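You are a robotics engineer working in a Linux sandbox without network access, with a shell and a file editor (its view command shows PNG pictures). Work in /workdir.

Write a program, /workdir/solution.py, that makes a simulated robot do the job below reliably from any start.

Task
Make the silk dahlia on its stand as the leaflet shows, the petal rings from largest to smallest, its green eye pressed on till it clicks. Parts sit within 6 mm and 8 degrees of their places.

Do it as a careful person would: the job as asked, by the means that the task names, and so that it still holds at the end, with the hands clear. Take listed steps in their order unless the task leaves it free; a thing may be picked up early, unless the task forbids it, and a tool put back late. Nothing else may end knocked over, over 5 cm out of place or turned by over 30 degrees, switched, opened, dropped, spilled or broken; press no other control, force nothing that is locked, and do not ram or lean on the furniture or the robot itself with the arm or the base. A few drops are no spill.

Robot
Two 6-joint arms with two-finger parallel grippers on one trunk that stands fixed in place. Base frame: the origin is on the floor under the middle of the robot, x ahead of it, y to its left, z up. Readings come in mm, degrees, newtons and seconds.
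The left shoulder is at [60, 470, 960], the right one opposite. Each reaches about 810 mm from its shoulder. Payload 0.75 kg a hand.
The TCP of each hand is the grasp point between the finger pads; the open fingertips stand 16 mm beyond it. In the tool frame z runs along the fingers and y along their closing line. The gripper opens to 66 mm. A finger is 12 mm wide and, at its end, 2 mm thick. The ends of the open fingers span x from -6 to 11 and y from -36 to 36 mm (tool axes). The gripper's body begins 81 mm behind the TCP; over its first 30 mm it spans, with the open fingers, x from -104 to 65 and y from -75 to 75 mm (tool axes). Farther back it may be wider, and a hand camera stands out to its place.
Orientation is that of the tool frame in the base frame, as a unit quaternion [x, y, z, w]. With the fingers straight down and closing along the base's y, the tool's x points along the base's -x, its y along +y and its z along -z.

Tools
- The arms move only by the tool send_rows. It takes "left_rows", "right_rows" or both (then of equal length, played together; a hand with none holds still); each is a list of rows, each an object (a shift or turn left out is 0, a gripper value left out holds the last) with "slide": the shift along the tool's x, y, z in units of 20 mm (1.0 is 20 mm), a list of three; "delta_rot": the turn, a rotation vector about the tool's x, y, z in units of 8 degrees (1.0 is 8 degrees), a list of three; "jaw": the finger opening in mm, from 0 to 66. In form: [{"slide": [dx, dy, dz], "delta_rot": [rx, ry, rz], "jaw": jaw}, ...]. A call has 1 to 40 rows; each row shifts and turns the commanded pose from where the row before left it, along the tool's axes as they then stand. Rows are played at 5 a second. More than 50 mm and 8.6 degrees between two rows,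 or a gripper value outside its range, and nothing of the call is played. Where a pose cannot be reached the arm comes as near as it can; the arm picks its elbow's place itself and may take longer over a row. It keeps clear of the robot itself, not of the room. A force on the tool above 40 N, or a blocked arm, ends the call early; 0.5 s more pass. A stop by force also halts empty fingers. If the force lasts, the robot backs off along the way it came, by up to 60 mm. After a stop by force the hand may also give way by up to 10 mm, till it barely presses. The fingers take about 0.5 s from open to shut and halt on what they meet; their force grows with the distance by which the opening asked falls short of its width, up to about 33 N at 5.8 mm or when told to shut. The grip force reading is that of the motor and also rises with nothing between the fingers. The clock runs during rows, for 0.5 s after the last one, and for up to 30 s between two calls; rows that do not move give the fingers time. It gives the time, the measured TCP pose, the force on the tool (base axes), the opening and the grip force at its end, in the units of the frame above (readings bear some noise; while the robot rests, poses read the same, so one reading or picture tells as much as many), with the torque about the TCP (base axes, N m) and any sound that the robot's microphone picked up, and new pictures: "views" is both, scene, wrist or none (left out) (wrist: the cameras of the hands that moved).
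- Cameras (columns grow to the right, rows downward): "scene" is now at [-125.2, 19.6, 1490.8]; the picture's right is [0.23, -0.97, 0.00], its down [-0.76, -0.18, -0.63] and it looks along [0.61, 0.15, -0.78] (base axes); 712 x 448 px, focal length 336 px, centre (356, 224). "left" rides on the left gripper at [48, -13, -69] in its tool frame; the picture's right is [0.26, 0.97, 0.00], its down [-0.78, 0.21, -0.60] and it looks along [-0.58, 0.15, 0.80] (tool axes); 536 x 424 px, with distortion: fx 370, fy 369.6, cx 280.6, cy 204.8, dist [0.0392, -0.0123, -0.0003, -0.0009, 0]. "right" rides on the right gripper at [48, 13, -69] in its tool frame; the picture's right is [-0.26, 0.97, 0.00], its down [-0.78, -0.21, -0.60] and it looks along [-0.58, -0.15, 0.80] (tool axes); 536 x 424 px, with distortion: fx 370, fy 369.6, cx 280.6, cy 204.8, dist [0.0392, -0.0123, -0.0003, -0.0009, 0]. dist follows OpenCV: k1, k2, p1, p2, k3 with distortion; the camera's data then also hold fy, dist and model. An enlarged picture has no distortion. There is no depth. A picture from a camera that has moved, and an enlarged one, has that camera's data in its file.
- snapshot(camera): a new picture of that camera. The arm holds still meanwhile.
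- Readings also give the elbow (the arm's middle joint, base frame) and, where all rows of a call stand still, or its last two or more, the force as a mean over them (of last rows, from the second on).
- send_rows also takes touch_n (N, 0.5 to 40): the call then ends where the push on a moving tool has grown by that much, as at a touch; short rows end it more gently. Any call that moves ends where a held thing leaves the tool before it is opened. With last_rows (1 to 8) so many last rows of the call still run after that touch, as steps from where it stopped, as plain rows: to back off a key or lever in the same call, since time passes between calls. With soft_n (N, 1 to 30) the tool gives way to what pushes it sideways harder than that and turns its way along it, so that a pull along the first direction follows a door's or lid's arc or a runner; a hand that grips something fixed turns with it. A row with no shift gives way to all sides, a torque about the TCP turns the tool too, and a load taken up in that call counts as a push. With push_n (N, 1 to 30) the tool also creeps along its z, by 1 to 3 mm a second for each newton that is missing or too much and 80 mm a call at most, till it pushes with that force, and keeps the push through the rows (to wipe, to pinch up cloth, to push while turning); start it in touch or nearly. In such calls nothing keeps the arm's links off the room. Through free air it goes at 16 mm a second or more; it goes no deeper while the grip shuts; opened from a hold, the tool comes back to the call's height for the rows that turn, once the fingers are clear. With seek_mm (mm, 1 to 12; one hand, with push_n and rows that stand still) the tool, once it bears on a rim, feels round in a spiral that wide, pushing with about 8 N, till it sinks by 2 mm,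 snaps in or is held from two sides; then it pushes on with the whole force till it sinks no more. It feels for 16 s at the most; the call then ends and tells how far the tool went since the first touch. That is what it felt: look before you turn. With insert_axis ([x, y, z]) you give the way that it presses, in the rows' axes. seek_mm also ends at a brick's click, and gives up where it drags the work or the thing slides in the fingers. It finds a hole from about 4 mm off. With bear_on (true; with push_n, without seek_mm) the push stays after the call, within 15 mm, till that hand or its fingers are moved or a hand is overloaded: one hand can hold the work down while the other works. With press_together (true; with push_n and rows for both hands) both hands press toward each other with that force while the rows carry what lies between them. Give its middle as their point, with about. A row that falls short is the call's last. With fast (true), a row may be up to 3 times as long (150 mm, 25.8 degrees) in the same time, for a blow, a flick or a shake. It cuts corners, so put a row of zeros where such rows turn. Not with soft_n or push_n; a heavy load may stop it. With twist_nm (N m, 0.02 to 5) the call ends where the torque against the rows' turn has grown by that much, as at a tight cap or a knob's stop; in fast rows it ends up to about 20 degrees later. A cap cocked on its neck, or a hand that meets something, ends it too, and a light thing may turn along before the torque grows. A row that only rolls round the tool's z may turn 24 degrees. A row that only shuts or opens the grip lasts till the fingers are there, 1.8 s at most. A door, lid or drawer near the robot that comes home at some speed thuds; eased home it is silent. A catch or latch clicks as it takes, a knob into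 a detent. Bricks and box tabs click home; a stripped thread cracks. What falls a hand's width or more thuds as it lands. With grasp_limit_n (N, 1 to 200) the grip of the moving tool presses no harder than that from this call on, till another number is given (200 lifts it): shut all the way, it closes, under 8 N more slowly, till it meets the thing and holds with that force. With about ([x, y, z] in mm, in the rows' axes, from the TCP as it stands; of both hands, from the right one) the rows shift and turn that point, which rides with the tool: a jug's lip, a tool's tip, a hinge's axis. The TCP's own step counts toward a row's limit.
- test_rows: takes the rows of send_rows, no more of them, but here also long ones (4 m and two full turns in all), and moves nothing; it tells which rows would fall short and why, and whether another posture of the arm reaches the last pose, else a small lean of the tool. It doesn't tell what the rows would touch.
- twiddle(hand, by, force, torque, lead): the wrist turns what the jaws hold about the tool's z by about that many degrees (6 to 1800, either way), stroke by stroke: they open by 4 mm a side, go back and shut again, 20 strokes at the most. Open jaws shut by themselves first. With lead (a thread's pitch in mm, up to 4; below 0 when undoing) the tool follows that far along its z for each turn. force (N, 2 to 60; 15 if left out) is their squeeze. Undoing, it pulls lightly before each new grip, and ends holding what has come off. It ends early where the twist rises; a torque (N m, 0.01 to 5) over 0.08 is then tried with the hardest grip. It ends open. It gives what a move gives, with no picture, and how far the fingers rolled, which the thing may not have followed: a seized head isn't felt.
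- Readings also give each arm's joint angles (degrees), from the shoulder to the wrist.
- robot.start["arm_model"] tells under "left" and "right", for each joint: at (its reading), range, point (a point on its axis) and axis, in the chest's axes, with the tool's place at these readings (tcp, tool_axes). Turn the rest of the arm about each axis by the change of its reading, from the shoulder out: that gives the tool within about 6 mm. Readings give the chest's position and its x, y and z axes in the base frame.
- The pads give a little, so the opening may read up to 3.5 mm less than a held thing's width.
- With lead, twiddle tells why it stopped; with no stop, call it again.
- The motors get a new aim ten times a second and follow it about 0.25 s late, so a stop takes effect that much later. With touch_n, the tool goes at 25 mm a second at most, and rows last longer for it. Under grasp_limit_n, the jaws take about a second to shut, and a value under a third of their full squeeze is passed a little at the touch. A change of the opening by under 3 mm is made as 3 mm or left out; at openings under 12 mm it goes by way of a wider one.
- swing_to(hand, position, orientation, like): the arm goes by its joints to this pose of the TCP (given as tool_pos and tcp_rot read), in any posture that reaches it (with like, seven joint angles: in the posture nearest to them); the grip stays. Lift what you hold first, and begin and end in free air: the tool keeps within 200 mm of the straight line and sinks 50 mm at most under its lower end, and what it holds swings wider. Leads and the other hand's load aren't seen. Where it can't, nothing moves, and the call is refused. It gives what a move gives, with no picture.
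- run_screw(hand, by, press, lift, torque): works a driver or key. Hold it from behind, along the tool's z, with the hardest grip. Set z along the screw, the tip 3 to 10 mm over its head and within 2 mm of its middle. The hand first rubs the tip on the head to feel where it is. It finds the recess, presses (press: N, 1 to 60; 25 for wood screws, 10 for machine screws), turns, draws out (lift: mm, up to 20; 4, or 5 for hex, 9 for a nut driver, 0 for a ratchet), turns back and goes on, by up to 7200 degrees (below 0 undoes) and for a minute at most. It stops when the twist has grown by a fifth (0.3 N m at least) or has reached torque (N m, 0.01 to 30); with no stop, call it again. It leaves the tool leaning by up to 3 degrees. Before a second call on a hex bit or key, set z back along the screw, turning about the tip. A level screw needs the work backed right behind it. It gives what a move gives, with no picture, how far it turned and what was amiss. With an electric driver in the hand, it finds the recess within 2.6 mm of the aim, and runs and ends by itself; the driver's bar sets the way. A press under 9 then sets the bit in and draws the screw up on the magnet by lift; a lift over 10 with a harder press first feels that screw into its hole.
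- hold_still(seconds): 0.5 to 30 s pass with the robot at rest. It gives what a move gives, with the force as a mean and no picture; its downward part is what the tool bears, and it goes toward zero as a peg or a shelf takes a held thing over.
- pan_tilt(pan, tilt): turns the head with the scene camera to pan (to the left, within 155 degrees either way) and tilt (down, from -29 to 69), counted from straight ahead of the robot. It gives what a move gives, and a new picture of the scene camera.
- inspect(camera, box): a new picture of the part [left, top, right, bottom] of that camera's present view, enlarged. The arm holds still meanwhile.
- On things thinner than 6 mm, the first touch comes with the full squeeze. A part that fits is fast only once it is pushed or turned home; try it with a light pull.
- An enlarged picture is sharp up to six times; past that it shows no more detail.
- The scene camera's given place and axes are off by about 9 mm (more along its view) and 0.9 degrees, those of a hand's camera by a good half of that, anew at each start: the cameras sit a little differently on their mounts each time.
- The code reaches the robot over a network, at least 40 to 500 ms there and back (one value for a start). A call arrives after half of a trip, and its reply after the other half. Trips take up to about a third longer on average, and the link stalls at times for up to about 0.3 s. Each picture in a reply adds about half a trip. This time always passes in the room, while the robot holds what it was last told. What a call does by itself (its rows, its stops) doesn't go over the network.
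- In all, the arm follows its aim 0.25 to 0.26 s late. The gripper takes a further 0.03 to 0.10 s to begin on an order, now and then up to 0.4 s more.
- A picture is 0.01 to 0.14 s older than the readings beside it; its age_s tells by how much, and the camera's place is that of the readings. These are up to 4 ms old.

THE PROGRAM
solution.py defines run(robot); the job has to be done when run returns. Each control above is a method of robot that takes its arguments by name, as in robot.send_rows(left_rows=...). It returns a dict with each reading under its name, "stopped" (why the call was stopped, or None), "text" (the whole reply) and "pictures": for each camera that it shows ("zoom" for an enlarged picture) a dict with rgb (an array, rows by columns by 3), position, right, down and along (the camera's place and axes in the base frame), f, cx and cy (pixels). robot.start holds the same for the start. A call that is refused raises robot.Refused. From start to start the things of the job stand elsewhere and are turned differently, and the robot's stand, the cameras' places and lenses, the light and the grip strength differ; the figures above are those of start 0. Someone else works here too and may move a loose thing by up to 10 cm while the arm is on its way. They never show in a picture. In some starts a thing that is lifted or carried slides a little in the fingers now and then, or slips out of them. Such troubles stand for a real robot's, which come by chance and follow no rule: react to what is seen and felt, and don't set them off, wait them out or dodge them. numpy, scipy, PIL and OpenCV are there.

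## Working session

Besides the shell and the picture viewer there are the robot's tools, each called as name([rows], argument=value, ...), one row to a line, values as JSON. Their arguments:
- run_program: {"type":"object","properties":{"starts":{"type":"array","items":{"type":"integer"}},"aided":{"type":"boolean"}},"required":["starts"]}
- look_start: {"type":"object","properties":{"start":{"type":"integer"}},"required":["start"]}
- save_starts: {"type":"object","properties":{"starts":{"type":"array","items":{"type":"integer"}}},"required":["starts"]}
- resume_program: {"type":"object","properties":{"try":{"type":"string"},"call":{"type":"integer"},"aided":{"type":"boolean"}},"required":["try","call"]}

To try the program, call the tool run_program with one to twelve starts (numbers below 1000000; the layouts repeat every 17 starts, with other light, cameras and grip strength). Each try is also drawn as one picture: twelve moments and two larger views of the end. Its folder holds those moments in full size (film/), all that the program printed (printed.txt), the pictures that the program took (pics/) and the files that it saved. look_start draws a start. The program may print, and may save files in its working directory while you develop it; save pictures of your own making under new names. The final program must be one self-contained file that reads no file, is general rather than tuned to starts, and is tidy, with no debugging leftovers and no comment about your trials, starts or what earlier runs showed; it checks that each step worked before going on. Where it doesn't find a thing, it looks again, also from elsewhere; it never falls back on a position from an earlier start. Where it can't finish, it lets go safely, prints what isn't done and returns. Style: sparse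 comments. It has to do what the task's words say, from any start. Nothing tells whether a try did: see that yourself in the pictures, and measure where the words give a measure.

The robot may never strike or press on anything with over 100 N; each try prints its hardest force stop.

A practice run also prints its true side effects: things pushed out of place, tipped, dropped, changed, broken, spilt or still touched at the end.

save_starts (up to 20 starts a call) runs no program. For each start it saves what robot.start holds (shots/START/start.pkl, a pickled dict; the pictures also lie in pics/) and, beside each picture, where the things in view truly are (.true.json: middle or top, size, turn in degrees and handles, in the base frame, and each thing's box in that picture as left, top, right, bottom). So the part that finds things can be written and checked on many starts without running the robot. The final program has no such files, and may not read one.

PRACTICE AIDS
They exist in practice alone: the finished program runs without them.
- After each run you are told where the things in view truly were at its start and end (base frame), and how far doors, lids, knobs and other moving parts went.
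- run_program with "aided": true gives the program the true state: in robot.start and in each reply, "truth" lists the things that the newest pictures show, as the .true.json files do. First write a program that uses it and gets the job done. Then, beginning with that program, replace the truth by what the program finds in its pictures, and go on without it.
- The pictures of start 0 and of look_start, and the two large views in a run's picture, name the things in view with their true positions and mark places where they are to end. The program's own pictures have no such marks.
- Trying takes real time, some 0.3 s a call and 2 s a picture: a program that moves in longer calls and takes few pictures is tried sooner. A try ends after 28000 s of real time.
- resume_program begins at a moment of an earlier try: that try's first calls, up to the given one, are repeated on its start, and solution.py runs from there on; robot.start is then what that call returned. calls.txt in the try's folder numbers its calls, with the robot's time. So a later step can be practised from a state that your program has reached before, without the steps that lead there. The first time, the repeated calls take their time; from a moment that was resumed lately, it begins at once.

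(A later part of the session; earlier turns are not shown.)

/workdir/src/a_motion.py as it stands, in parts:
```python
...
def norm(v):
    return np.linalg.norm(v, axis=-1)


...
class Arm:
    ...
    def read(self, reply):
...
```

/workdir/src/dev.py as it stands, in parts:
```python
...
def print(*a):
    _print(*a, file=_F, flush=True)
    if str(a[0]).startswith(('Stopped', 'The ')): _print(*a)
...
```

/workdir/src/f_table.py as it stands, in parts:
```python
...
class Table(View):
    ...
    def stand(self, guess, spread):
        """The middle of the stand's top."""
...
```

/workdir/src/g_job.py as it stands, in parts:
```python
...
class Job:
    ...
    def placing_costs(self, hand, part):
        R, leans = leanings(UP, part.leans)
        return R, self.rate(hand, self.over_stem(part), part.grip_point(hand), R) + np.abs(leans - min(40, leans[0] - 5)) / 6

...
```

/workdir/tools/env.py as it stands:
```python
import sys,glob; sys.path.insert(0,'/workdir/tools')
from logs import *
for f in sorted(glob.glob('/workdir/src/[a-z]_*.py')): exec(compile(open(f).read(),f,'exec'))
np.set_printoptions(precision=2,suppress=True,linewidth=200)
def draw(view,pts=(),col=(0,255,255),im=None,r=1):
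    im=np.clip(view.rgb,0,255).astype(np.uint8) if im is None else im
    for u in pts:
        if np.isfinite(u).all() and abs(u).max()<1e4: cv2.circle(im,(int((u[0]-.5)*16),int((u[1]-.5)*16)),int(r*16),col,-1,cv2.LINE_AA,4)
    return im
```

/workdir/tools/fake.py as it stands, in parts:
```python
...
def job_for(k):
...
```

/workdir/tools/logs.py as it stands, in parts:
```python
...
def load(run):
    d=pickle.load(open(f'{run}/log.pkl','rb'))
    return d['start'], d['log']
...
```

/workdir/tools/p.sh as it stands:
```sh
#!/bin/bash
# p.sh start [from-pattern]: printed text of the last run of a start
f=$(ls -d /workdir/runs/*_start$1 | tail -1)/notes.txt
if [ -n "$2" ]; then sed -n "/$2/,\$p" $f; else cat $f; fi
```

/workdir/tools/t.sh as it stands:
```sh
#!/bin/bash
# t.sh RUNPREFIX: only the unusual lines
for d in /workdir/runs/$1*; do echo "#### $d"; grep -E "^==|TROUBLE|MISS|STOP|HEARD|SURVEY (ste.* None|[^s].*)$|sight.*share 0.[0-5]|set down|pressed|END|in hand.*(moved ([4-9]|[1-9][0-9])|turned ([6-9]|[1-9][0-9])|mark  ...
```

```bash
cd /workdir && sed -n 331,646p src/g_job.py; cat src/dev.py
```

```text
            poses, _ = find_bore(hand.look(spot, spread + 8), spot, axis, 3.0, part.face, spread, tilt)
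            spot, axis, tilt = *poses[0], 14
        return find_bore(hand.look(spot, 10), spot, axis, 3.0, part.face, 6, tilt)

    def eye_pose(self, hand, top, axis, spread, tilt):
        middle = top - 7 * axis
        if spread > 6:
            middle = find_eye(hand.look(middle, spread + 10), middle, [axis], spread, 20)[0]
        view = hand.look(middle, 15)
        axes = axes_round(axis, 14) if tilt < 30 else [UP, *circle(0, UP, 1, 12)]
        middle, axis, share = find_eye(view, middle, axes, 6, 10)
        if tilt >= 30 and abs(axis[2]) > 0.7:
            up = axis * np.sign(axis[2])
            axis = -up if find_bore(view, middle + 7 * up, up, 2.7, 7.4, 5, 14)[1] > 0.6 else up
            middle, axis, share = find_eye(view, middle, [axis], 4, 10)
        return [(middle + 7 * axis, axis)] * 2, share

    def locate(self, hand, part):
        """The top and axis of a loose part, from two views that agree."""
        spot, found, ways = part.place, [], [UP, *unit(UP + circle(0, UP, 0.53, 6))]
        while ways:
            try:
                self.face(hand, spot, 150 if found else 180, axis=ways.pop(0))
            except Trouble:
                continue
            poses, mark = self.hub(hand, part, spot, UP, 12 if found else 40, 56)
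            note('   view', poses[0][0] - part.place, 'tilt %.0f %.0f mark %.2f' % (angle(poses[0][1], UP), angle(poses[1][1], UP), mark))
            if mark < 0.5:
                continue
            sight = unit(hand.view.eye - poses[0][0])
            for (top, axis), (earlier, earlier_sight) in sorted(((a, b) for a in poses for b in found),
                                                                key=lambda pair: angle(pair[0][1], pair[1][0][1])):
                if angle(sight, earlier_sight) > 12 and angle(axis, earlier[1]) < 9 and norm(top - earlier[0]) < 6:
                    axis = unit(axis + earlier[1])
                    return top, UP * np.sign(axis[2]) if abs(axis[2]) > 0.997 else axis
            found += [(pose, sight) for pose in poses]
            spot = poses[0][0] - (7 * (poses[0][1] - UP) if part is self.eye else 0)
            ways.sort(key=lambda way: min(angle(way, pose[1]) for pose in poses) + norm(way - heading(hand.q[0] + 180)) * 10)
        part.ruled_out.append(part.place)
        raise Trouble(f"the {part.name} is not where it was seen")

    def over_stem(self, part):
        return [self.tip + UP * (part.length - part.depth + height) for height in (40, -12)]

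    def placing_costs(self, hand, part):
        R, leans = leanings(UP, part.leans)
        return R, self.rate(hand, self.over_stem(part), part.grip_point(hand), R) + np.abs(leans - min(40, leans[0] - 5)) / 6

    def sight_tip(self, hand):
        self.tip = self.sight_level(hand, "stem's tip", self.tip, 9)

    def find_tip(self, hand, part):
        """Measure the stem's tip from the posture in which the part is to go on."""
        R, costs = self.placing_costs(hand, part)
        R = R[np.argmin(costs)]
        self.go(hand, hand.ik(self.over_stem(part)[0] - R @ part.grip_point(hand), R), jaw=60, rest=2)
        self.sight_tip(hand)

    def askew(self, leaves):
        """The cost of leaves that don't point like those on the stem, as the leaflet has them."""
        return 0.0 if self.leaves is None else (90 - np.abs(angle(leaves, self.leaves) - 90)) / 3

    def choose_grasp(self, hand, part, grip, axis, way):
        """Tool axes from which the part can be both taken and put on, else just taken, to be set down better."""
        point, R = part.grip_point(hand), leanings(axis, part.leans)[0]
        placing, costs = self.placing_costs(hand, part)
        costs = costs.reshape(len(part.leans), 1, -1)
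        if part.colour == "leaf":
            part.leaves = find_leaves(hand.look(grip, 55), grip + axis * part.depth, axis)
            held = (part.leaves @ R).reshape(len(part.leans), -1, 3)
            costs = costs + self.askew(np.einsum("lpij,lgj->lgpi", placing.reshape(len(held), -1, 3, 3), held))
        costs = np.broadcast_to(np.minimum(costs.min(2), 55), (len(costs), len(R) // len(costs))).ravel()
        if part is self.eye:
            turning = leanings(axis, [-138, -135, -100, -90, 90, 100, 135, 138])[0]
            R, costs = np.vstack([R, turning]), np.r_[costs, np.full(len(turning), 60)]
        near = [(*other.place[:2], min(other.size / 2, 50), other.place[2] + other.rim)
                for other in self.loose if other is not part and other.place is not None]
        fingers = grip + np.einsum("nij,kj->nki", R, finger_cloud(part.jaw) + hand.tip - point)
        gap = np.minimum(gap_to(fingers, self.posts() + near), fingers[..., 2] - TABLE + 9).min(1)
        costs = costs + (np.maximum(12 - gap, 0) / 3) ** 2
        for closing in part.tried:
            costs = costs + 8 * np.abs(R[:, :, 1] @ closing) ** 8
        R = self.stance(hand, [grip, grip - way * 40], point, R, costs)
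        part.tried.append(R[:, 1])
        return R

    def pick(self, hand, part):
        top, axis = self.locate(hand, part)
        depth = part.depth if axis[2] > -0.5 else part.length - part.depth
        way = -UP if part is self.eye else -axis
        point, grip = part.grip_point(hand), top - axis * depth
        R = self.choose_grasp(hand, part, grip, axis, way)
        clear = part.rim + part.depth + 7 if part.outside else part.depth + 5
        self.go(hand, hand.ik(grip - way * (clear + 35) - R @ point, R), jaw=part.jaw)
        hand.move(grip - way * (clear + 10) - R @ point, R, 8, rest=2)
        poses, mark = self.hub(hand, part, top, axis, 6, 14)
        if mark < 0.4:
            raise Trouble(f"the {part.name} has moved")
        grip = poses[0][0] - (poses[0][1] if part is self.eye else axis) * depth
        hand.lower(grip, point, [clear + 4, clear + 1], way)
        hand.hover(grip, point, clear, 0.9, way)
        free = hand.lower(grip, point, np.linspace(clear, 0, int(clear / 3.5) + 2)[1:], way, 0.7)
        for _ in range(4):
            if free and ((grip - hand.at(point)) @ way > 0.7 or hand.aside(grip, point, way) > 1.2):
                free = hand.lower(grip, point, [0], way, 0.7)
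        note('at', hand.R.T @ (hand.at(point) - grip), 'up %.1f' % ((grip - hand.at(point)) @ way), hand.force, free, 'tilt %.0f' % angle(axis, UP), 'lean %.0f' % angle(-R[:, 2], axis))
        if (grip - hand.at(point)) @ way > 3:
            raise Trouble(f"the fingers don't get at the {part.name}")
        hand.unload()
        hand.grip(0, grasp_limit_n=200 if part is self.eye else 10 if part.outside else 15)
        hand.load, hand.held = part, (hand.R.T @ (grip + axis * depth - hand.p), hand.R.T @ axis)
        part.place, part.leaves = None, part.leaves @ hand.R
        self.in_hand(hand)
        hand.move(hand.p + unit(UP - way) * 28, step=8, rest=2)
        self.in_hand(hand)

    def in_hand(self, hand):
        """Measure how the part sits in the fingers; gives the lower end of its bore, and its axis."""
        part, (top, axis) = hand.load, hand.held
        if hand.width < 0.6 * part.width:
            raise Trouble(f"the {part.name} is not in the fingers")
        poses, mark = self.hub(hand, part, hand.at(top), hand.R @ axis, 6, 28)
        if mark < 0.4:
            poses, mark = self.hub(hand, part, hand.at(top), hand.R @ axis, 16, 28 if part is self.eye else 56)
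        if mark < 0.4:
            raise Trouble(f"the {part.name} sits badly in the fingers")
        seen, seen_axis = min(poses, key=lambda pose: angle(pose[1], hand.R @ axis))
        sight, square = unit(seen - hand.view.eye) @ hand.R, part is self.eye or not part.outside
        held = (seen - hand.p) @ hand.R, likely_axis(seen_axis @ hand.R, sight, axis, 0.015 if part is self.eye else 0.006, square)
        if part is self.eye:
            held = held[0] + 5 * (held[1] - seen_axis @ hand.R), held[1]
        note('in hand', held[0], 'moved %.1f turned %.1f' % (norm(held[0] - top), angle(held[1], axis)), 'lean %.1f side %.1f' % (lean_of(held[1]), np.degrees(held[1][1])), 'seen %.1f %.1f' % (lean_of(seen_axis @ hand.R), np.degrees((seen_axis @ hand.R)[1])), 'mark %.2f' % mark, hand.width)
        hand.held = held
        return held[0] - held[1] * part.length, held[1]

    def bring_over(self, hand, part):
        """Carry the held part to just above the stem's tip; gives the lower end of its bore."""
        for _ in range(3):
            top, axis = hand.held
            end = top - axis * part.length
            R = leanings(UP, [lean_of(axis)])[0]
            R = R @ turn_onto(axis, R[0].T @ UP)
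            extra = self.askew(R @ part.leaves) if part.colour == "leaf" else 0.0
            R = self.stance(hand, [self.tip + UP * 40, self.tip - UP * 12], end, R, extra)
            self.go(hand, hand.ik(self.tip + UP * 40 - R @ end, R), rest=2)
            end, now = self.in_hand(hand)
            if angle(now, axis) < 8:
                R = turn_onto(R @ now, UP) @ R
                hand.move(self.tip + UP * 22 - R @ end, R, 6)
                hand.lower(self.tip, end, [15, 10, 7, 5])
                end, now = self.in_hand(hand)
                if angle(hand.R @ now, UP) < 6:
                    hand.hover(self.tip, end, 3.5, 0.5)
                    return end
        raise Trouble(f"the {part.name} doesn't keep still in the fingers")

    def slide_on(self, hand, part, end):
        """Lower the part along the stem, and let it go once the tip shows through it."""
        if not hand.sink(self.tip, end, 3):
            return False
        deep = part.length + 4 if part.outside else min(45, self.seat(part) + part.length - 8)
        hand.lower(self.tip, end, np.linspace(-5, -deep, int(deep / 7) + 2)[1:])
        share = find_shape(hand.look(self.tip, 9), self.tip, [UP], tip_lines, 0.14, 6, is_green)[2]
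        note('down', hand.at(end) - self.tip, hand.force, 'share %.2f' % share)
        return share > 0.55 and (hand.at(end) - self.tip)[2] < -part.length - 1

    def press_on(self, hand, part, end):
        """Push the eye home in the grip: let go before the click, it would spring off."""
        hand.sink(self.tip, end, 1.5)
        for _ in range(25):
            if hand.heard_click or hand.force[2] > 26:
                break
            height = (hand.at(end) - self.tip)[2]
            hand.creep(self.tip + UP * (height - 3), end, within=0.8 if height < -2.5 else 5)
        note('pressed', hand.at(end) - self.tip, hand.force)
        return hand.heard_click

    def is_on(self, part):
        """Whether the part's top shows on the stem at the height where it belongs."""
        def hub_lines(view, top, axis):
            return np.vstack([circle_lines(top, axis, radius, 96) for radius in (3, part.face)])

        axis = unit(self.tip - self.stand + UP * 17)
        top = self.tip - axis * (-4 if part is self.eye else self.seat(part))
        for hand in sorted(self.hands, key=lambda hand: norm(hand.p - top)) * 2:
            self.face(hand, top, 170, 55)
            if part is self.eye:
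                poses, share = self.eye_pose(hand, top, UP, 6, 14)
                seen = poses[0][0]
            else:
                seen, _, share = find_shape(hand.look(top, 18), top, [UP], hub_lines, 0.4, 12, tilt=1)
            seen, miss = crossing([(hand.view.eye, seen - hand.view.eye), (top, axis)])
            note('top', part.name, 'dz %.1f miss %.1f share %.2f' % (seen[2] - top[2], miss, share))
            if share > 0.42 and miss < 2 and -part.length / 2 < seen[2] - top[2] < 7:
                if part is self.parts[0]:
                    self.leaves = find_leaves(hand.look(top, 55), top, UP)
                return True
            if part is not self.eye:
                self.face(hand, self.tip, 130)
                self.sight_tip(hand)
        return False

    def put_on(self, part):
        if not (part.place is None and part.tried and self.is_on(part)):
            self.thread(self.need(part), part)
            if not self.is_on(part):
                raise Trouble(f"the {part.name} is not seen in its place")
        self.loose.remove(part)

    def thread(self, hand, part):
        self.find_tip(hand, part)
        self.pick(hand, part)
        if not -20 < lean_of(hand.held[1]) < 75:
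            raise Trouble(f"the {part.name} has to be taken anew")
        for _ in range(4):
            end = self.bring_over(hand, part)
            hand.heard_click = False
            if (self.press_on if part is self.eye else self.slide_on)(hand, part, end):
                break
            note('MISS', hand.at(end) - self.tip, hand.force)
            hand.look(hand.at(hand.held[0]), 12)
            hand.move(hand.p + UP * (self.tip[2] + 25 - hand.at(end)[2]), step=8)
            self.face(self.other(hand), self.tip, 130)
            self.sight_tip(self.other(hand))
        else:
            raise Trouble(f"the {part.name} doesn't go on the stem")
        hand.release(max(hand.width, part.width) + (4 if part is self.eye else 6))
        if part is self.eye:
            hand.move(hand.p + UP * 14 - unit(across(hand.R[:, 0], UP)) * 14, step=5)
        hand.move(hand.p + UP * (self.tip[2] + 30 - hand.at(end)[2]), step=12)

    def set_down(self, hand):
        """Put what a hand holds on a free spot of the table, as near upright as can be; the stem is laid flat."""
        part, (top, axis) = hand.load, hand.held
        middle = top - axis * part.length / 2
        spot = self.table.free_spot(hand.shoulder, max(part.size, part.length) / 2)
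        R = leanings(UP, np.arange(-80, 81, 2))[0][::3]
        tilts = angle(R @ axis, UP)
        rim = np.vstack([circle(top + axis * part.rim, axis, part.size / 2), circle(top - axis * part.length, axis, 8)])
        heights = -((rim - middle) @ R[:, 2].T).min(0)
        spots = spot + UP * heights[:, None]
        outward = (R @ axis) @ unit(across(spot - hand.shoulder, UP))
        R = self.stance(hand, [spots, spots + UP * 40], middle, R, np.abs(tilts - 90 * (part is self.stem)) / 2 + 30 * np.maximum(outward + 0.2, 0))
        spot = spot - UP * ((rim - middle) @ R[2]).min()
        note('set down', part.name, spot, 'tilt %.0f' % angle(R @ axis, UP))
        self.go(hand, hand.ik(spot + UP * 45 - R @ middle, R))
        hand.move(spot + UP * 15 - R @ middle, R, 8)
        hand.lower(spot, middle, [10, 6, 3, 1, 0, -1, -2])
        hand.release(min(hand.width + 14, 66))

    def back_off(self, hand):
        """Go straight up, over the stem's tip if that is near."""
        fingers = hand.at(hand.tip)
        near = self.tip is not None and norm((fingers - self.tip)[:2]) < 70
        hand.rise(np.clip(self.tip[2] + 40 - fingers[2], 35, 90) if near else 35)

    def recover(self):
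        for hand in self.hands:
            hand.grip(None)
            if hand.load and hand.width < 2:
                hand.load = None
            if not hand.load:
                hand.grip(max(hand.width, 22))
            self.back_off(hand)
            if hand.load and hand.load is not self.stem:
                self.set_down(hand)
                self.back_off(hand)
        self.survey()
        if self.head.doubt < 20:
            self.follow_stand()

    def attempt(self, step, *args):
        print('==', step.__name__, [getattr(a, 'name', None) or a.hand for a in args])
        for self.tries in range(TRIES):
            try:
                if self.tries:
                    self.recover()
                return step(*args)
            except (Trouble, self.robot.Refused) as trouble:
                reason = trouble
                note('TROUBLE', trouble)
        raise Trouble(reason)

    def work(self):
        for hand in self.hands:
            hand.swing(PARK)
        self.head = Head(self.robot)
        self.survey()
        for hand in self.hands:
            self.attempt(self.calibrate, hand)
        self.attempt(self.align)
        self.attempt(self.set_stem)
        for part in self.parts:
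            self.attempt(self.put_on, part)

    def leave(self):
        """Put down whatever is still held, and take the hands away."""
        for hand in sorted(self.hands, key=lambda hand: hand.load is None):
            try:
                if hand.load:
                    self.back_off(hand)
                    self.set_down(hand)
                self.back_off(hand)
                hand.follow(route(hand, PARK, self.posts(), hand.load_balls()))
            except (Trouble, self.robot.Refused) as trouble:
                print(f"The {hand.hand} hand could not be put away: {trouble}")


def run(robot):
    job = Job(robot)
    try:
        job.work()
    except (Trouble, robot.Refused) as trouble:
        print(f"Stopped, as {trouble}. Not in place: {', '.join(part.name for part in job.loose)}.")
    finally:
        job.leave()


import pickle as _pickle, traceback as _tb, time as _time
class Spy:
    def __init__(s, robot):
        s._r = robot; s.start = robot.start; s.Refused = robot.Refused; s.log = []; s.tag = None; s.n = 0; s.truth = {}
        s.t = 0
    def __getattr__(s, name):
        f = getattr(s._r, name)
        def call(**k):
            s.n += 1
            r = f(**k)
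            e = {a: b for a, b in r.items() if a not in ('pictures', 'arm_model')}
            e['pictures'] = {c: {**{a: b for a, b in p.items() if a != 'rgb'}, 'png': cv2.imencode('.jpg', p['rgb'][..., ::-1], [cv2.IMWRITE_JPEG_QUALITY, 96, cv2.IMWRITE_JPEG_SAMPLING_FACTOR, cv2.IMWRITE_JPEG_SAMPLING_FACTOR_444])[1]} for c, p in (r.get('pictures') or {}).items()}
            s.t = r.get('t', s.t)
            if r.get('heard'): print('  [%d] HEARD' % s.n, r['heard'])
            if r.get('stopped'): print('  [%d] STOP' % s.n, r['stopped'])
            s.log.append(dict(n=s.n, call=name, args=k, tag=s.tag, r=e))
            return r
        return call
    def save(s):
        _pickle.dump(dict(start=s.start, log=s.log), open('log.pkl', 'wb'))
np.set_printoptions(precision=2, suppress=True, linewidth=200)
_F = open('notes.txt', 'w')
_print = print
def print(*a):
    _print(*a, file=_F, flush=True)
    if str(a[0]).startswith(('Stopped', 'The ')): _print(*a)
def note(*a): print('  [%d]' % SPY.n, *a)
_run = run
def run(robot):
    global SPY
    SPY = Spy(robot)
    try:
        _run(SPY)
    except Exception:
        print(_tb.format_exc()); _print(_tb.format_exc()[-300:])
    SPY.save()
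    print('END calls', SPY.n, 'cpu', round(_time.process_time()))
_fs = find_shape
def find_shape(view, guess, axes, shape, *a, **k):
    out = _fs(view, guess, axes, shape, *a, **k)
    if 'SPY' in globals() and shape.__name__ != 'eye_lines':
        SPY.log[-1].setdefault('shape', []).append((shape.__name__, view.eye, view.axes, guess, axes, [x for x in a if not callable(x)], out))
    return out
_fb = find_bore
def find_bore(view, *a):
    out = _fb(view, *a)
    if 'SPY' in globals(): SPY.log[-1].setdefault('bore', []).append((view.eye, view.axes, a, out))
    return out
```

```bash
cd /workdir && tools/t.sh 042 150; cat tools/show.py tools/tr.py | head -80
```

```text
#### /workdir/runs/042_start34
== align []
  [101]    sight stand's hole [477.54 -68.22 776.18] share 0.50
== set_stem []
  [114]    sight stem's tip [ 614.35 -337.62  934.82] share 0.41
  [114] TROUBLE the stem's tip is not where it was expected
  [132]    sight stem's tip [ 618.01 -345.97  919.29] share 0.46
  [132] TROUBLE the stem's tip is not where it was expected
== put_on ['124 mm ring']
  [396] HEARD thud
  [396] STOP stopped in row 15 (left hand): the held thing left the tool; the commanded pose is now the measured one
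  [396] TROUBLE stopped in row 15 (left hand): the held thing left the tool; the commanded pose is now the measured one
== put_on ['96 mm ring']
  [545] MISS [ 3.5  -3.93  0.25] [ 4.4 -6.6  7.2]
== put_on ['82 mm ring']
  [579]    sight stem's tip [486.44 -75.78 923.43] share 0.00
  [579] TROUBLE the stem's tip is not where it was expected
  [596]    sight stem's tip [486.44 -75.78 923.43] share 0.00
  [596] TROUBLE the stem's tip is not where it was expected
  [613]    sight stem's tip [486.44 -75.78 923.43] share 0.00
  [613] TROUBLE the stem's tip is not where it was expected
  [630]    sight stem's tip [486.44 -75.78 923.43] share 0.00
  [630] TROUBLE the stem's tip is not where it was expected
  [647]    sight stem's tip [486.44 -75.78 923.43] share 0.00
  [647] TROUBLE the stem's tip is not where it was expected
  [664]    sight stem's tip [486.44 -75.78 923.43] share 0.00
  [664] TROUBLE the stem's tip is not where it was expected
  [681]    sight stem's tip [486.44 -75.78 923.43] share 0.00
  [681] TROUBLE the stem's tip is not where it was expected
  [698]    sight stem's tip [486.44 -75.78 923.43] share 0.00
  [698] TROUBLE the stem's tip is not where it was expected
END calls 702 cpu 73
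#### /workdir/runs/042_start43
== put_on ['eye']
  [711] pressed [ -0.56  -0.41 -11.26] [ 2.5  5.1 13.3]
END calls 721 cpu 65
#### /workdir/runs/042_start49
== put_on ['stamen crown']
  [642] TROUBLE the stamen crown is not where it was seen
== put_on ['eye']
  [743] pressed [ -0.56  -0.78 -11.24] [ 0.3  0.3 10.5]
END calls 753 cpu 73
#### /workdir/runs/042_start52
== set_stem []
  [139]    sight stand's hole [397.11 -25.16 777.6 ] share 0.59
  [145]    sight stand's hole [397.89 -25.14 776.57] share 0.53
== put_on ['eye']
  [728] TROUBLE the eye has to be taken anew
  [733] set down eye [ 527.5  -518.5   749.21] tilt 101
  [756] NOTE stand moved [-24.3   -2.09   0.  ] [-0.01  0.25  0.  ]
  [780] TROUBLE the eye is not where it was seen
  [798] NOTE stand moved [-24.36  -2.02   0.  ] [0.   0.67 0.  ]
  [842] pressed [-0.37  0.01 -9.62] [1.8 2.3 9.1]
END calls 852 cpu 76
#### /workdir/runs/042_start58
== put_on ['eye']
  [674] TROUBLE a place is out of the right hand's reach
  [679] set down eye [ 525.5  -536.5   748.37] tilt 11
  [703] NOTE stand moved [-26.71  -3.36   0.  ] [ 0.35 -0.05  0.  ]
  [747] pressed [  0.79  -0.34 -10.95] [0.8 1.1 9.7]
END calls 757 cpu 73
#### /workdir/runs/042_start61
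== set_stem []
  [152] MISS
== put_on ['48 mm ring']
  [615] in hand [ 1.42 -0.39 25.6 ] moved 6.1 turned 0.0 lean 39.8 side 0.5 seen 39.9 0.9 mark 0.98 45.2
== put_on ['eye']
  [704] TROUBLE a place is out of the right hand's reach
  [709] set down eye [ 521.5  -559.5   748.44] tilt 11
  [744] STOP stopped in row 13 (right hand): the arm was blocked (hand on something outside); the commanded pose is now the measured one
  [744] TROUBLE stopped in row 13 (right hand): the arm was blocked (hand on something outside); the commanded pose is now the measured one
  [811] pressed [ 0.62  0.3  -9.41] [ 3.2  2.4 14. ]
END calls 821 cpu 76
#### /workdir/runs/042_start63
== put_on ['stamen crown']
  [661] MISS [ 0.29 -0.46 -9.57] [-2.4 -1.6  0.2]
== put_on ['eye']
  [730] pressed [-0.09 -1.02 -8.65] [ 1.4  0.3 12.2]
END calls 740 cpu 62
#### /workdir/runs/042_start64
== set_stem []
  [144] TROUBLE the stem's foot is not to be seen
  [185] MISS
== put_on ['62 mm ring']
  [621] in hand [-1.5   0.32 29.6 ] moved 5.8 turned 2.7 lean 42.0 side -2.5 seen 42.8 -2.6 mark 1.00 58.5
  [638] MISS [ 0.53  0.51 -9.15] [0.7 3.4 1.4]
  [660] MISS [-0.12  0.17 -9.37] [1.  3.7 1.1]
== put_on ['stamen crown']
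  [753] in hand [ 5.09 -0.43 18.69] moved 2.7 turned 6.4 lean 39.3 side 2.0 seen 39.8 2.6 mark 0.96 27.7
== put_on ['eye']
  [823] pressed [  0.04  -0.58 -10.74] [ 0.8  3.5 10.8]
END calls 833 cpu 71
import sys
exec(open('/workdir/tools/env.py').read())
s,L=load(sys.argv[1] if '/' in sys.argv[1] else last(sys.argv[1]))
a,b=int(sys.argv[2]),int(sys.argv[3]); cols=int(sys.argv[4]) if len(sys.argv)>4 else 4
ims=[];lab=[]
for e in L:
    if a<=e['n']<=b and e['r']['pictures']:
        ims.append(pic(e)['rgb']); lab.append(f"{e['n']} {e['tag'] or ''}")
sheet(ims,cols,1400//cols,labels=lab)
# tr.py RUN from to name [hand]: truth of a thing with the hand's readings
import sys; sys.path.insert(0,'/workdir/tools')
from logs import *
s,L=load(sys.argv[1]); a,b=int(sys.argv[2]),int(sys.argv[3]); name=sys.argv[4]; size=int(sys.argv[5]) if len(sys.argv)>5 else None
for e in L[a-1:b]:
    r=e['r']; h='left' if 'left_rows' in e['args'] else 'right'
    T=[(t['centre'],t.get('tilt')) for t in r.get('truth',[]) if name in t['name'] and (size is None or t['size'][0]==size)]
    if e['call']=='send_rows': print(e['n'],h[0],r[h+'_tool_pos'],'w',r[h+'_gripper_width'],r[h+'_grasp_force'],r[h+'_contact_force'],r.get('heard') or '',*[str(t).replace('.0','') for t in T])
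    else: print(e['n'],e['call'],*[str(t).replace('.0','') for t in T])
```

```bash
cd /workdir && python3 tools/show.py runs/042_start34 560 600 4; tools/p.sh 34 "96 mm" | head -40
```

```text
  [44] calibrated left 96 mm ring 11 [-0.    0.21  0.24  1.32 -1.59 -2.53] scatter 0.20
tip left [ 3.05  0.19 16.8 ] 0.5714285714285714
== calibrate ['right']
  [85] calibrated right calyx 11 [ 0.   -0.07 -0.08  2.38  1.06 -0.36] scatter 0.17
tip right [ 2.87  0.1  16.99] 0.5753968253968254
== align []
  [95]    sight stand's hole [490.43 -70.17 778.85] share 0.78
  [97]    sight stand's hole [490.65 -70.16 777.98] share 0.69
  [101]    sight stand's hole [477.54 -68.22 776.18] share 0.50
  [103]    sight stand's hole [476.14 -67.91 777.  ] share 0.69
  [103] waists [-0.75 -1.06] 779.0778886492986 778.7583851524502
== set_stem []
  [114]    sight stem's tip [ 614.35 -337.62  934.82] share 0.41
  [114] TROUBLE the stem's tip is not where it was expected
  [132]    sight stem's tip [ 618.01 -345.97  919.29] share 0.46
  [132] TROUBLE the stem's tip is not where it was expected
  [161] stem [-0.38  0.52 -2.72]
  [163] stem in hand [20.08  0.23 -4.88] 3.3
  [165] stem in hand [19.74 -0.01 -3.66] 3.3
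  [167]    sight stem's tip [482.86 -75.69 991.65] share 0.77
  [167] stem in hand [19.61 -0.11 -3.3 ] 3.3
  [170]    sight stand's hole [483.4  -76.19 779.44] share 0.78
  [176]    sight stand's hole [484.05 -75.36 779.77] share 0.68
  [177] foot [ 3.3  -6.12] angle 88
  [179]    sight stem's tip [483.41 -76.12 979.92] share 0.73
  [179] stem in hand [20.03  0.03 -4.72] 3.3
  [182]    sight stand's hole [484.1  -75.61 779.83] share 0.68
  [188]    sight stand's hole [483.31 -76.14 779.71] share 0.79
  [189] foot [-1.94  1.08] angle 90
  [206] planted [  0.57   0.11 -28.56] [ 0.8 -1.3  2.3]
  [213] tip [ -0.52   0.8  143.43]
== put_on ['first leaf collar']
  [224]    view [3.1  1.75 1.31] tilt 1 21 mark 1.00
  [227]    view [2.98 1.94 1.55] tilt 1 67 mark 1.00
  [239] at [-0.16 -0.27 -0.05] up -0.1 [-3.5 -2.   2.7] True tilt 0 lean 38
  [241] in hand [ 3.46  0.19 10.91] moved 0.7 turned 0.7 lean 38.0 side 0.0 seen 38.4 1.5 mark 0.82 12.2
  [243] in hand [ 3.42  0.18 10.97] moved 0.1 turned 0.5 lean 37.5 side 0.0 seen 37.2 1.8 mark 0.76 12.2
  [246] in hand [ 3.54  0.23 10.68] moved 0.3 turned 0.7 lean 37.0 side 0.5 seen 37.4 2.3 mark 0.91 12.2
  [252] in hand [ 3.56  0.23 10.63] moved 0.1 turned 0.0 lean 37.0 side 0.5 seen 37.7 2.4 mark 0.85 12.2
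  [265] down [  0.55   0.56 -43.88] [ 1.  -0.6  1.4] share 0.94
```

View /tmp/m.png

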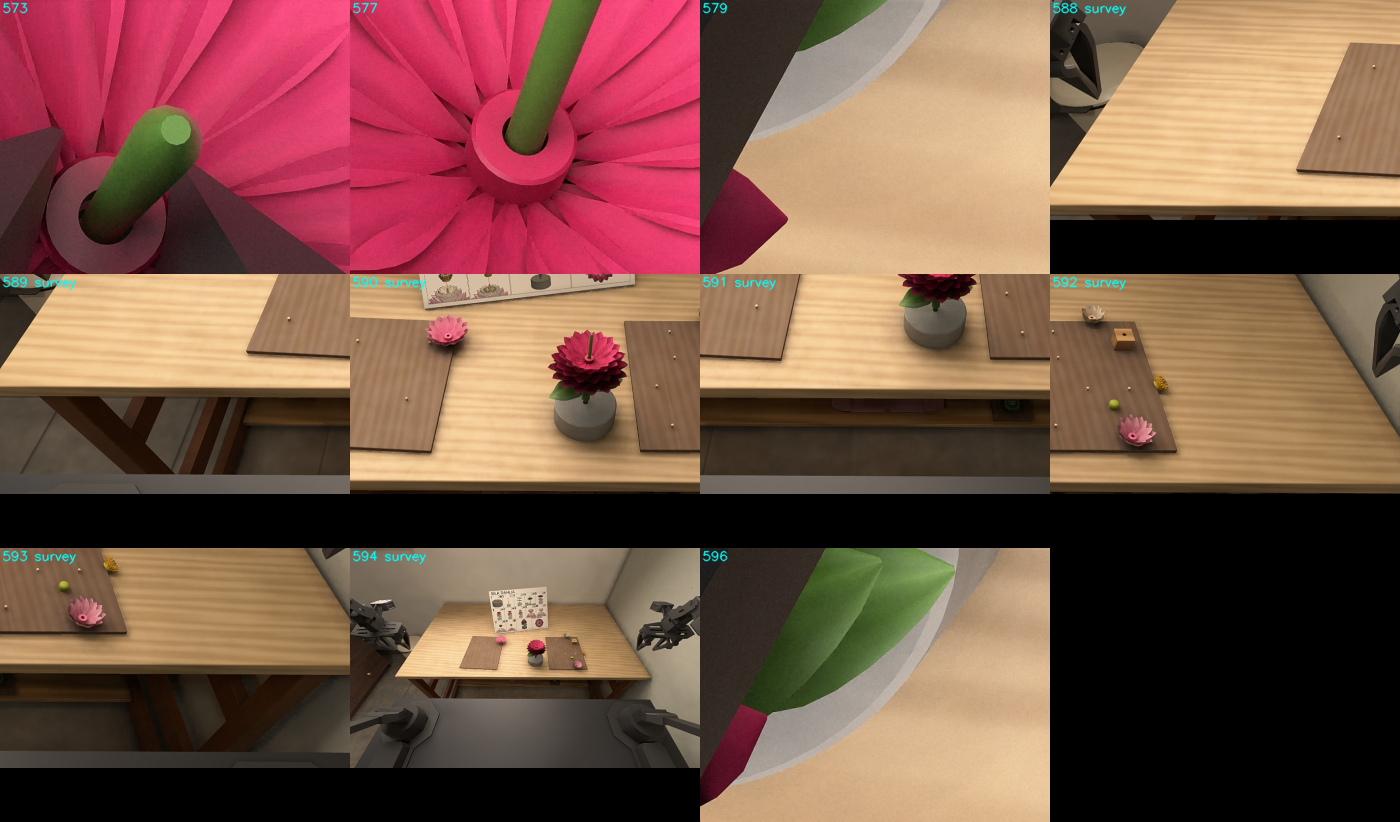

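```bash
cd /workdir && cat tools/fake.py tools/env.py tools/logs.py; python3 - <<'E'
import sys; sys.path.insert(0,'tools')
from logs import *
s,L=load('runs/042_start34')
for e in L[577:580]:
    r=e['r']; print(e['n'],e['call'],r['left_tool_pos'],r['left_joint angles'],r['text'][:300] if e['call']=='send_rows' else '')
E
```

```text
exec(open('/workdir/tools/env.py').read())
import json,types
def note(*a): pass
def layout(k):
    s=pickle.load(open(f'/workdir/shots/{k}/start.pkl','rb'))
    T=[]
    for f in glob.glob(f'/workdir/shots/{k}/**/*.true.json',recursive=True):
        for t in (lambda j: j if isinstance(j,list) else j.get('things',j))(json.load(open(f))):
            if not any(u['name']==t['name'] and u['centre']==t['centre'] for u in T): T.append(t)
    return s,T
def job_for(k):
    s,T=layout(k)
    job=Job(types.SimpleNamespace(start=s,Refused=RuntimeError)); job.head=types.SimpleNamespace(doubt=12)
    by=lambda n:[t for t in T if n in t['name']]
    job.stand=np.r_[by('stand')[0]['centre'][:2],780.]; job.tip=job.stand+UP*TIP_HEIGHT
    job.block=np.r_[by('dahlia stem')[0]['centre'][:2],780.]
    rings=sorted(by('petal ring'),key=lambda t:-t['size'][0])
    things=by('collar')+by('calyx')+rings+by('crown')+by('eye')
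    job.loose.remove(job.stem)
    for p,t in zip(job.parts,things): p.place=np.r_[t['centre'][:2],748+p.length]; p.truth=t
    for h in job.hands: h.q=PARK.copy(); h.p,h.R=h.fk(PARK); h.look=lambda *a:None
    return job,len(things)
import sys,glob; sys.path.insert(0,'/workdir/tools')
from logs import *
for f in sorted(glob.glob('/workdir/src/[a-z]_*.py')): exec(compile(open(f).read(),f,'exec'))
np.set_printoptions(precision=2,suppress=True,linewidth=200)
def draw(view,pts=(),col=(0,255,255),im=None,r=1):
    im=np.clip(view.rgb,0,255).astype(np.uint8) if im is None else im
    for u in pts:
        if np.isfinite(u).all() and abs(u).max()<1e4: cv2.circle(im,(int((u[0]-.5)*16),int((u[1]-.5)*16)),int(r*16),col,-1,cv2.LINE_AA,4)
    return im
import pickle, cv2, glob, numpy as np
def load(run):
    d=pickle.load(open(f'{run}/log.pkl','rb'))
    return d['start'], d['log']
def pic(e,cam=None):
    ps=e['r']['pictures']; p=dict(ps[cam] if cam else next(iter(ps.values())))
    p['rgb']=np.ascontiguousarray(cv2.imdecode(p['png'],1)[...,::-1]); return p
def last(start='*'): return sorted(glob.glob(f'runs/*_start{start}'))[-1]
def sheet(ims,cols=4,W=380,out='/tmp/m.png',labels=None):
    ims=[cv2.resize(m,(W,int(m.shape[0]*W/m.shape[1])),interpolation=cv2.INTER_AREA) for m in ims]
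    H=max(m.shape[0] for m in ims); rows=(len(ims)+cols-1)//cols
    o=np.zeros((rows*H,cols*W,3),np.uint8)
    for i,m in enumerate(ims):
        if m.ndim==2: m=np.dstack([m]*3)
        o[(i//cols)*H:(i//cols)*H+m.shape[0],(i%cols)*W:(i%cols+1)*W]=m
        if labels: cv2.putText(o,str(labels[i]),((i%cols)*W+2,(i//cols)*H+12),0,.42,(0,255,255),1,cv2.LINE_AA)
    cv2.imwrite(out,o[...,::-1])
def plot(panels,out='/tmp/m.png',W=1400,H=300):
    ims=[]
    for x,Y,name in panels:
        im=np.full((H,W,3),255,np.uint8); x=np.array(x,float); Y=np.array(Y,float).reshape(len(x),-1); lo,hi=Y.min(),Y.max()
        X=(40+(x-x.min())/np.ptp(x)*(W-50)).astype(int)
        for v in np.linspace(lo,hi,7):
            y=int(H-10-(v-lo)/(hi-lo)*(H-20)); cv2.line(im,(40,y),(W,y),(220,220,220)); cv2.putText(im,'%.1f'%v,(0,y+4),0,.4,(0,0,0))
        for k in range(0,len(x),max(1,len(x)//14)): cv2.putText(im,'%g'%x[k],(X[k],H-2),0,.4,(0,0,0))
        for k,c in zip(range(Y.shape[1]),[(0,0,255),(0,160,0),(255,0,0),(0,160,220),(200,0,200),(0,0,0)]):
            P=np.c_[X,(H-10-(Y[:,k]-lo)/(hi-lo)*(H-20)).astype(int)]
            cv2.polylines(im,[P],False,c,1,cv2.LINE_AA)
            for p in P: cv2.circle(im,tuple(map(int,p)),2,c,-1)
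        cv2.putText(im,name,(60,14),0,.5,(0,0,0)); ims.append(im)
    cv2.imwrite(out,np.vstack(ims))
578 send_rows [370.7, 61.2, 941.4] [44.0, 63.4, 0.0, 13.9, 28.4, 125.0, 53.0] t: 1097.3
left_tool_pos: [370.7, 61.2, 941.4]
left_tcp_rot: [0.025, 0.956, -0.008, -0.292]
left_contact_force: [-1.8, 1.3, 0.4]
left_mean force: [-2.3, 1.66, 0.35]
left_wrist_torque: [-0.1, -0.04, 0.04]
left_gripper_width: 59.6
left_grasp_force: 0.0
left_joint angles: [44.0, 63.4, 0.0, 13.9, 28.4, 1Traceback (most recent call last):
  File "<stdin>", line 5, in <module>
KeyError: 'left_tool_pos'
```

```bash
cd /workdir && cat > /tmp/feas.py <<'E'
exec(open('/workdir/tools/fake.py').read())
for k in range(17):
    job,n=job_for(k)
    row=[]
    for i,p in enumerate(job.parts):
        job.loose=job.parts[i:]
        near,far=sorted(job.hands,key=lambda h:norm(p.place-h.shoulder))
        c=[job.placing_costs(h,p)[1].min() for h in (near,far)]
        row.append('%s%s/%s(%d)'%(near.hand[0],*['%.0f'%x if np.isfinite(x) else 'X' for x in c],norm((p.place-far.shoulder)[:2])/10))
    print(k,job.stand[:2],' '.join(row))
E
python3 /tmp/feas.py
```

```text
0 [484. -75.] r2/2(89) r2/2(96) r3/3(84) l3/3(104) l3/3(76) l3/3(94) lX/3(87) r1/1(88) r2/2(102) r2/2(100) r3/3(90)
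1 [397. -22.] r2/2(89) r2/2(93) r3/3(82) l3/3(94) l3/3(68) l3/3(85) l3/3(81) r1/1(78) r2/2(98) r2/2(101) r3/3(108)
2 [486.  19.] r2/2(77) r2/2(84) r3/3(86) l3/3(100) l3/3(70) l3/3(86) l3/3(82) r1/1(73) r2/2(86) r2/2(92) r3/3(92)
3 [493.  19.] r2/2(87) r2/2(84) r3/3(81) l3/3(99) l3/3(73) l3/3(92) l3/3(84) r1/1(70) r2/2(98) r2/2(91) r3/3(92)
4 [424.  56.] r2/2(72) r2/2(100) r3/3(81) l3/3(95) l3/3(72) l3/3(92) l3/3(79) r1/1(82) r2/1(83) r2/2(98) r3/3(93)
5 [405. -38.] r2/2(88) r2/2(91) r3/3(81) l3/3(98) l3/3(68) l3/3(90) l3/3(81) r1/1(76) r1/2(94) r2/2(101) r3/3(95)
6 [440. -38.] r2/2(84) r2/2(85) r3/3(77) l3/3(99) l3/3(77) l3/3(95) l3/3(80) r1/1(66) r2/2(96) r2/2(101) r3/3(93)
7 [414.  54.] r2/2(83) r2/2(87) r3/3(75) l3/3(111) l3/3(85) l3/3(102) l3/3(93) r1/1(65) r2/1(90) r2/2(82) r3/3(97)Traceback (most recent call last):
  File "/tmp/feas.py", line 7, in <module>
    near,far=sorted(job.hands,key=lambda h:norm(p.place-h.shoulder))
             ~~~~~~^^^^^^^^^^^^^^^^^^^^^^^^^^^^^^^^^^^^^^^^^^^^^^^^^
  File "/tmp/feas.py", line 7, in <lambda>
    near,far=sorted(job.hands,key=lambda h:norm(p.place-h.shoulder))
                                                ~~~~~~~^~~~~~~~~~~
TypeError: unsupported operand type(s) for -: 'NoneType' and 'float'
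```

```bash
cd /workdir && tools/p.sh 61 "put_on \['eye" | cut -c1-170; python3 tools/tr.py runs/042_start61 730 750 "dahlia" | cut -c1-150; python3 tools/show.py runs/042_start61 725 760 4
```

```text
== put_on ['eye']
  [688]    view [-0.7   3.08  0.47] tilt 0 0 mark 0.94
  [691]    view [-1.11  3.1   1.39] tilt 1 1 mark 0.98
  [700] at [0.66 0.16 0.68] up -0.7 [-1.1 -0.2  0.7] True tilt 0 lean 0
  [702] in hand [ 1.23 -0.35  8.13] moved 1.4 turned 0.5 lean 0.4 side 0.0 seen 1.4 -0.7 mark 0.84 14.8
  [704] in hand [ 1.28 -0.3   8.35] moved 0.2 turned 1.0 lean 1.4 side 0.0 seen 2.9 0.2 mark 0.85 14.8
  [704] TROUBLE a place is out of the right hand's reach
  [709] set down eye [ 521.5  -559.5   748.44] tilt 11
  [737]    view [ 4.99  1.28 -6.89] tilt 1 1 mark 1.00
  [740]    view [ 4.25  1.28 -5.64] tilt 2 2 mark 0.95
  [744] STOP stopped in row 13 (right hand): the arm was blocked (hand on something outside); the commanded pose is now the measured one
  [744] TROUBLE stopped in row 13 (right hand): the arm was blocked (hand on something outside); the commanded pose is now the measured one
  [766]    view [ 4.81  1.19 -6.55] tilt 1 1 mark 1.00
  [769]    view [ 3.97  1.12 -5.61] tilt 2 2 mark 0.94
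  [778] at [ 0.05 -0.81  0.27] up -0.2 [-3.1  0.   2.1] True tilt 0 lean 36
  [780] in hand [ 3.18 -0.47 11.26] moved 1.2 turned 0.4 lean 35.8 side 0.0 seen 35.9 -0.1 mark 0.78 14.8
  [782] in hand [ 2.99 -0.57 11.62] moved 0.4 turned 0.0 lean 35.8 side 0.0 seen 36.1 -0.6 mark 0.74 14.8
  [784] in hand [ 3.03 -0.51 11.97] moved 0.4 turned 0.0 lean 35.8 side 0.0 seen 36.0 2.5 mark 0.73 14.4
  [790] in hand [ 3.   -0.54 12.02] moved 0.1 turned 0.0 lean 35.8 side 0.0 seen 36.1 1.5 mark 0.65 14.4
  [811] HEARD snap
  [811] pressed [ 0.62  0.3  -9.41] [ 3.2  2.4 14. ]
  [817] top eye dz -4.5 miss 1.6 share 0.60
END calls 821 cpu 76
730 snapshot ([468, 86, 835], 1) ([467, 86, 811], 1) ([468, 86, 829], 1) ([468, 86, 844], 1) ([434, 401, 747], 0)
731 r [500.0, -20.9, 1025.4] w 60.0 0.0 [-4.0, -4.6, -2.6]  ([468, 86, 835], 1) ([467, 86, 811], 1) ([468, 86, 829], 1) ([468, 86, 844], 1) ([477, -19
732 r [460.5, 83.5, 977.6] w 60.0 0.0 [-3.1, -2.9, 0.0]  ([468, 86, 835], 1) ([467, 86, 811], 1) ([468, 86, 829], 1) ([468, 86, 844], 1) ([770, 138, 8
733 inspect ([468, 86, 835], 1) ([467, 86, 811], 1) ([468, 86, 829], 1) ([468, 86, 844], 1) ([770, 138, 873], 0) ([477, -196, 757], 0) ([434, 401, 747
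734 r [526.3, -542.6, 854.9] w 60.0 0.0 [6.8, -0.4, -1.6]  ([468, 86, 835], 1) ([467, 86, 811], 1) ([468, 86, 829], 1) ([468, 86, 844], 1) ([477, -196
735 r [526.3, -542.6, 855.1] w 60.0 0.2 [4.9, 0.1, -1.8]  ([468, 86, 835], 1) ([467, 86, 811], 1) ([468, 86, 829], 1) ([468, 86, 844], 1) ([477, -196,
736 inspect ([468, 86, 835], 1) ([467, 86, 811], 1) ([468, 86, 829], 1) ([468, 86, 844], 1) ([477, -196, 757], 0) ([434, 401, 747], 0)
737 inspect ([468, 86, 835], 1) ([467, 86, 811], 1) ([468, 86, 829], 1) ([468, 86, 844], 1) ([477, -196, 757], 0) ([434, 401, 747], 0)
738 r [510.0, -550.3, 817.7] w 60.0 0.0 [5.0, -1.3, -1.8]  ([468, 86, 835], 1) ([467, 86, 811], 1) ([468, 86, 829], 1) ([468, 86, 844], 1) ([477, -196
739 inspect ([468, 86, 835], 1) ([467, 86, 811], 1) ([468, 86, 829], 1) ([468, 86, 844], 1) ([477, -196, 757], 0) ([434, 401, 747], 0)
740 inspect ([468, 86, 835], 1) ([467, 86, 811], 1) ([468, 86, 829], 1) ([468, 86, 844], 1) ([477, -196, 757], 0) ([434, 401, 747], 0)
741 r [536.8, -521.4, 814.5] w 27.7 0.1 [0.0, 14.2, 9.7]  ([468, 86, 835], 1) ([467, 86, 811], 1) ([468, 86, 829], 1) ([468, 86, 844], 1) ([477, -196,
742 r [534.4, -521.3, 781.5] w 27.7 0.0 [-5.5, 17.9, 10.3]  ([468, 86, 835], 1) ([467, 86, 811], 1) ([468, 86, 829], 1) ([468, 86, 844], 1) ([477, -19
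743 inspect ([468, 86, 835], 1) ([467, 86, 811], 1) ([468, 86, 829], 1) ([468, 86, 844], 1) ([477, -196, 757], 0) ([434, 401, 747], 0)
744 r [529.3, -528.3, 756.4] w 27.7 0.0 [-2.8, 1.3, 1.0]  ([468, 86, 835], 1) ([467, 86, 811], 1) ([468, 86, 829], 1) ([468, 86, 844], 1) ([477, -196,
745 l [264.6, 477.4, 1095.0] w 60.4 0.1 [1.1, 0.2, 0.4]  ([468, 86, 835], 1) ([467, 86, 811], 1) ([468, 86, 829], 1) ([468, 86, 844], 1) ([477, -196, 
746 l [264.6, 477.4, 1095.0] w 60.4 0.0 [-0.6, -0.4, 0.7]  ([468, 86, 835], 1) ([467, 86, 811], 1) ([468, 86, 829], 1) ([468, 86, 844], 1) ([477, -196
747 l [264.5, 477.6, 1127.2] w 60.4 0.1 [-1.2, -0.8, -4.4]  ([468, 86, 835], 1) ([467, 86, 811], 1) ([468, 86, 829], 1) ([468, 86, 844], 1) ([477, -19
748 r [529.5, -528.2, 756.9] w 27.7 0.0 [-2.0, 1.6, 0.4]  ([468, 86, 835], 1) ([467, 86, 811], 1) ([468, 86, 829], 1) ([468, 86, 844], 1) ([477, -196,
749 r [529.6, -528.2, 756.9] w 27.7 0.0 [-2.9, 1.3, 0.7]  ([468, 86, 835], 1) ([467, 86, 811], 1) ([468, 86, 829], 1) ([468, 86, 844], 1) ([477, -196,
750 r [529.8, -528.6, 792.3] w 27.7 0.0 [4.8, 5.1, -7.7]  ([468, 86, 835], 1) ([467, 86, 811], 1) ([468, 86, 829], 1) ([468, 86, 844], 1) ([477, -196,
```

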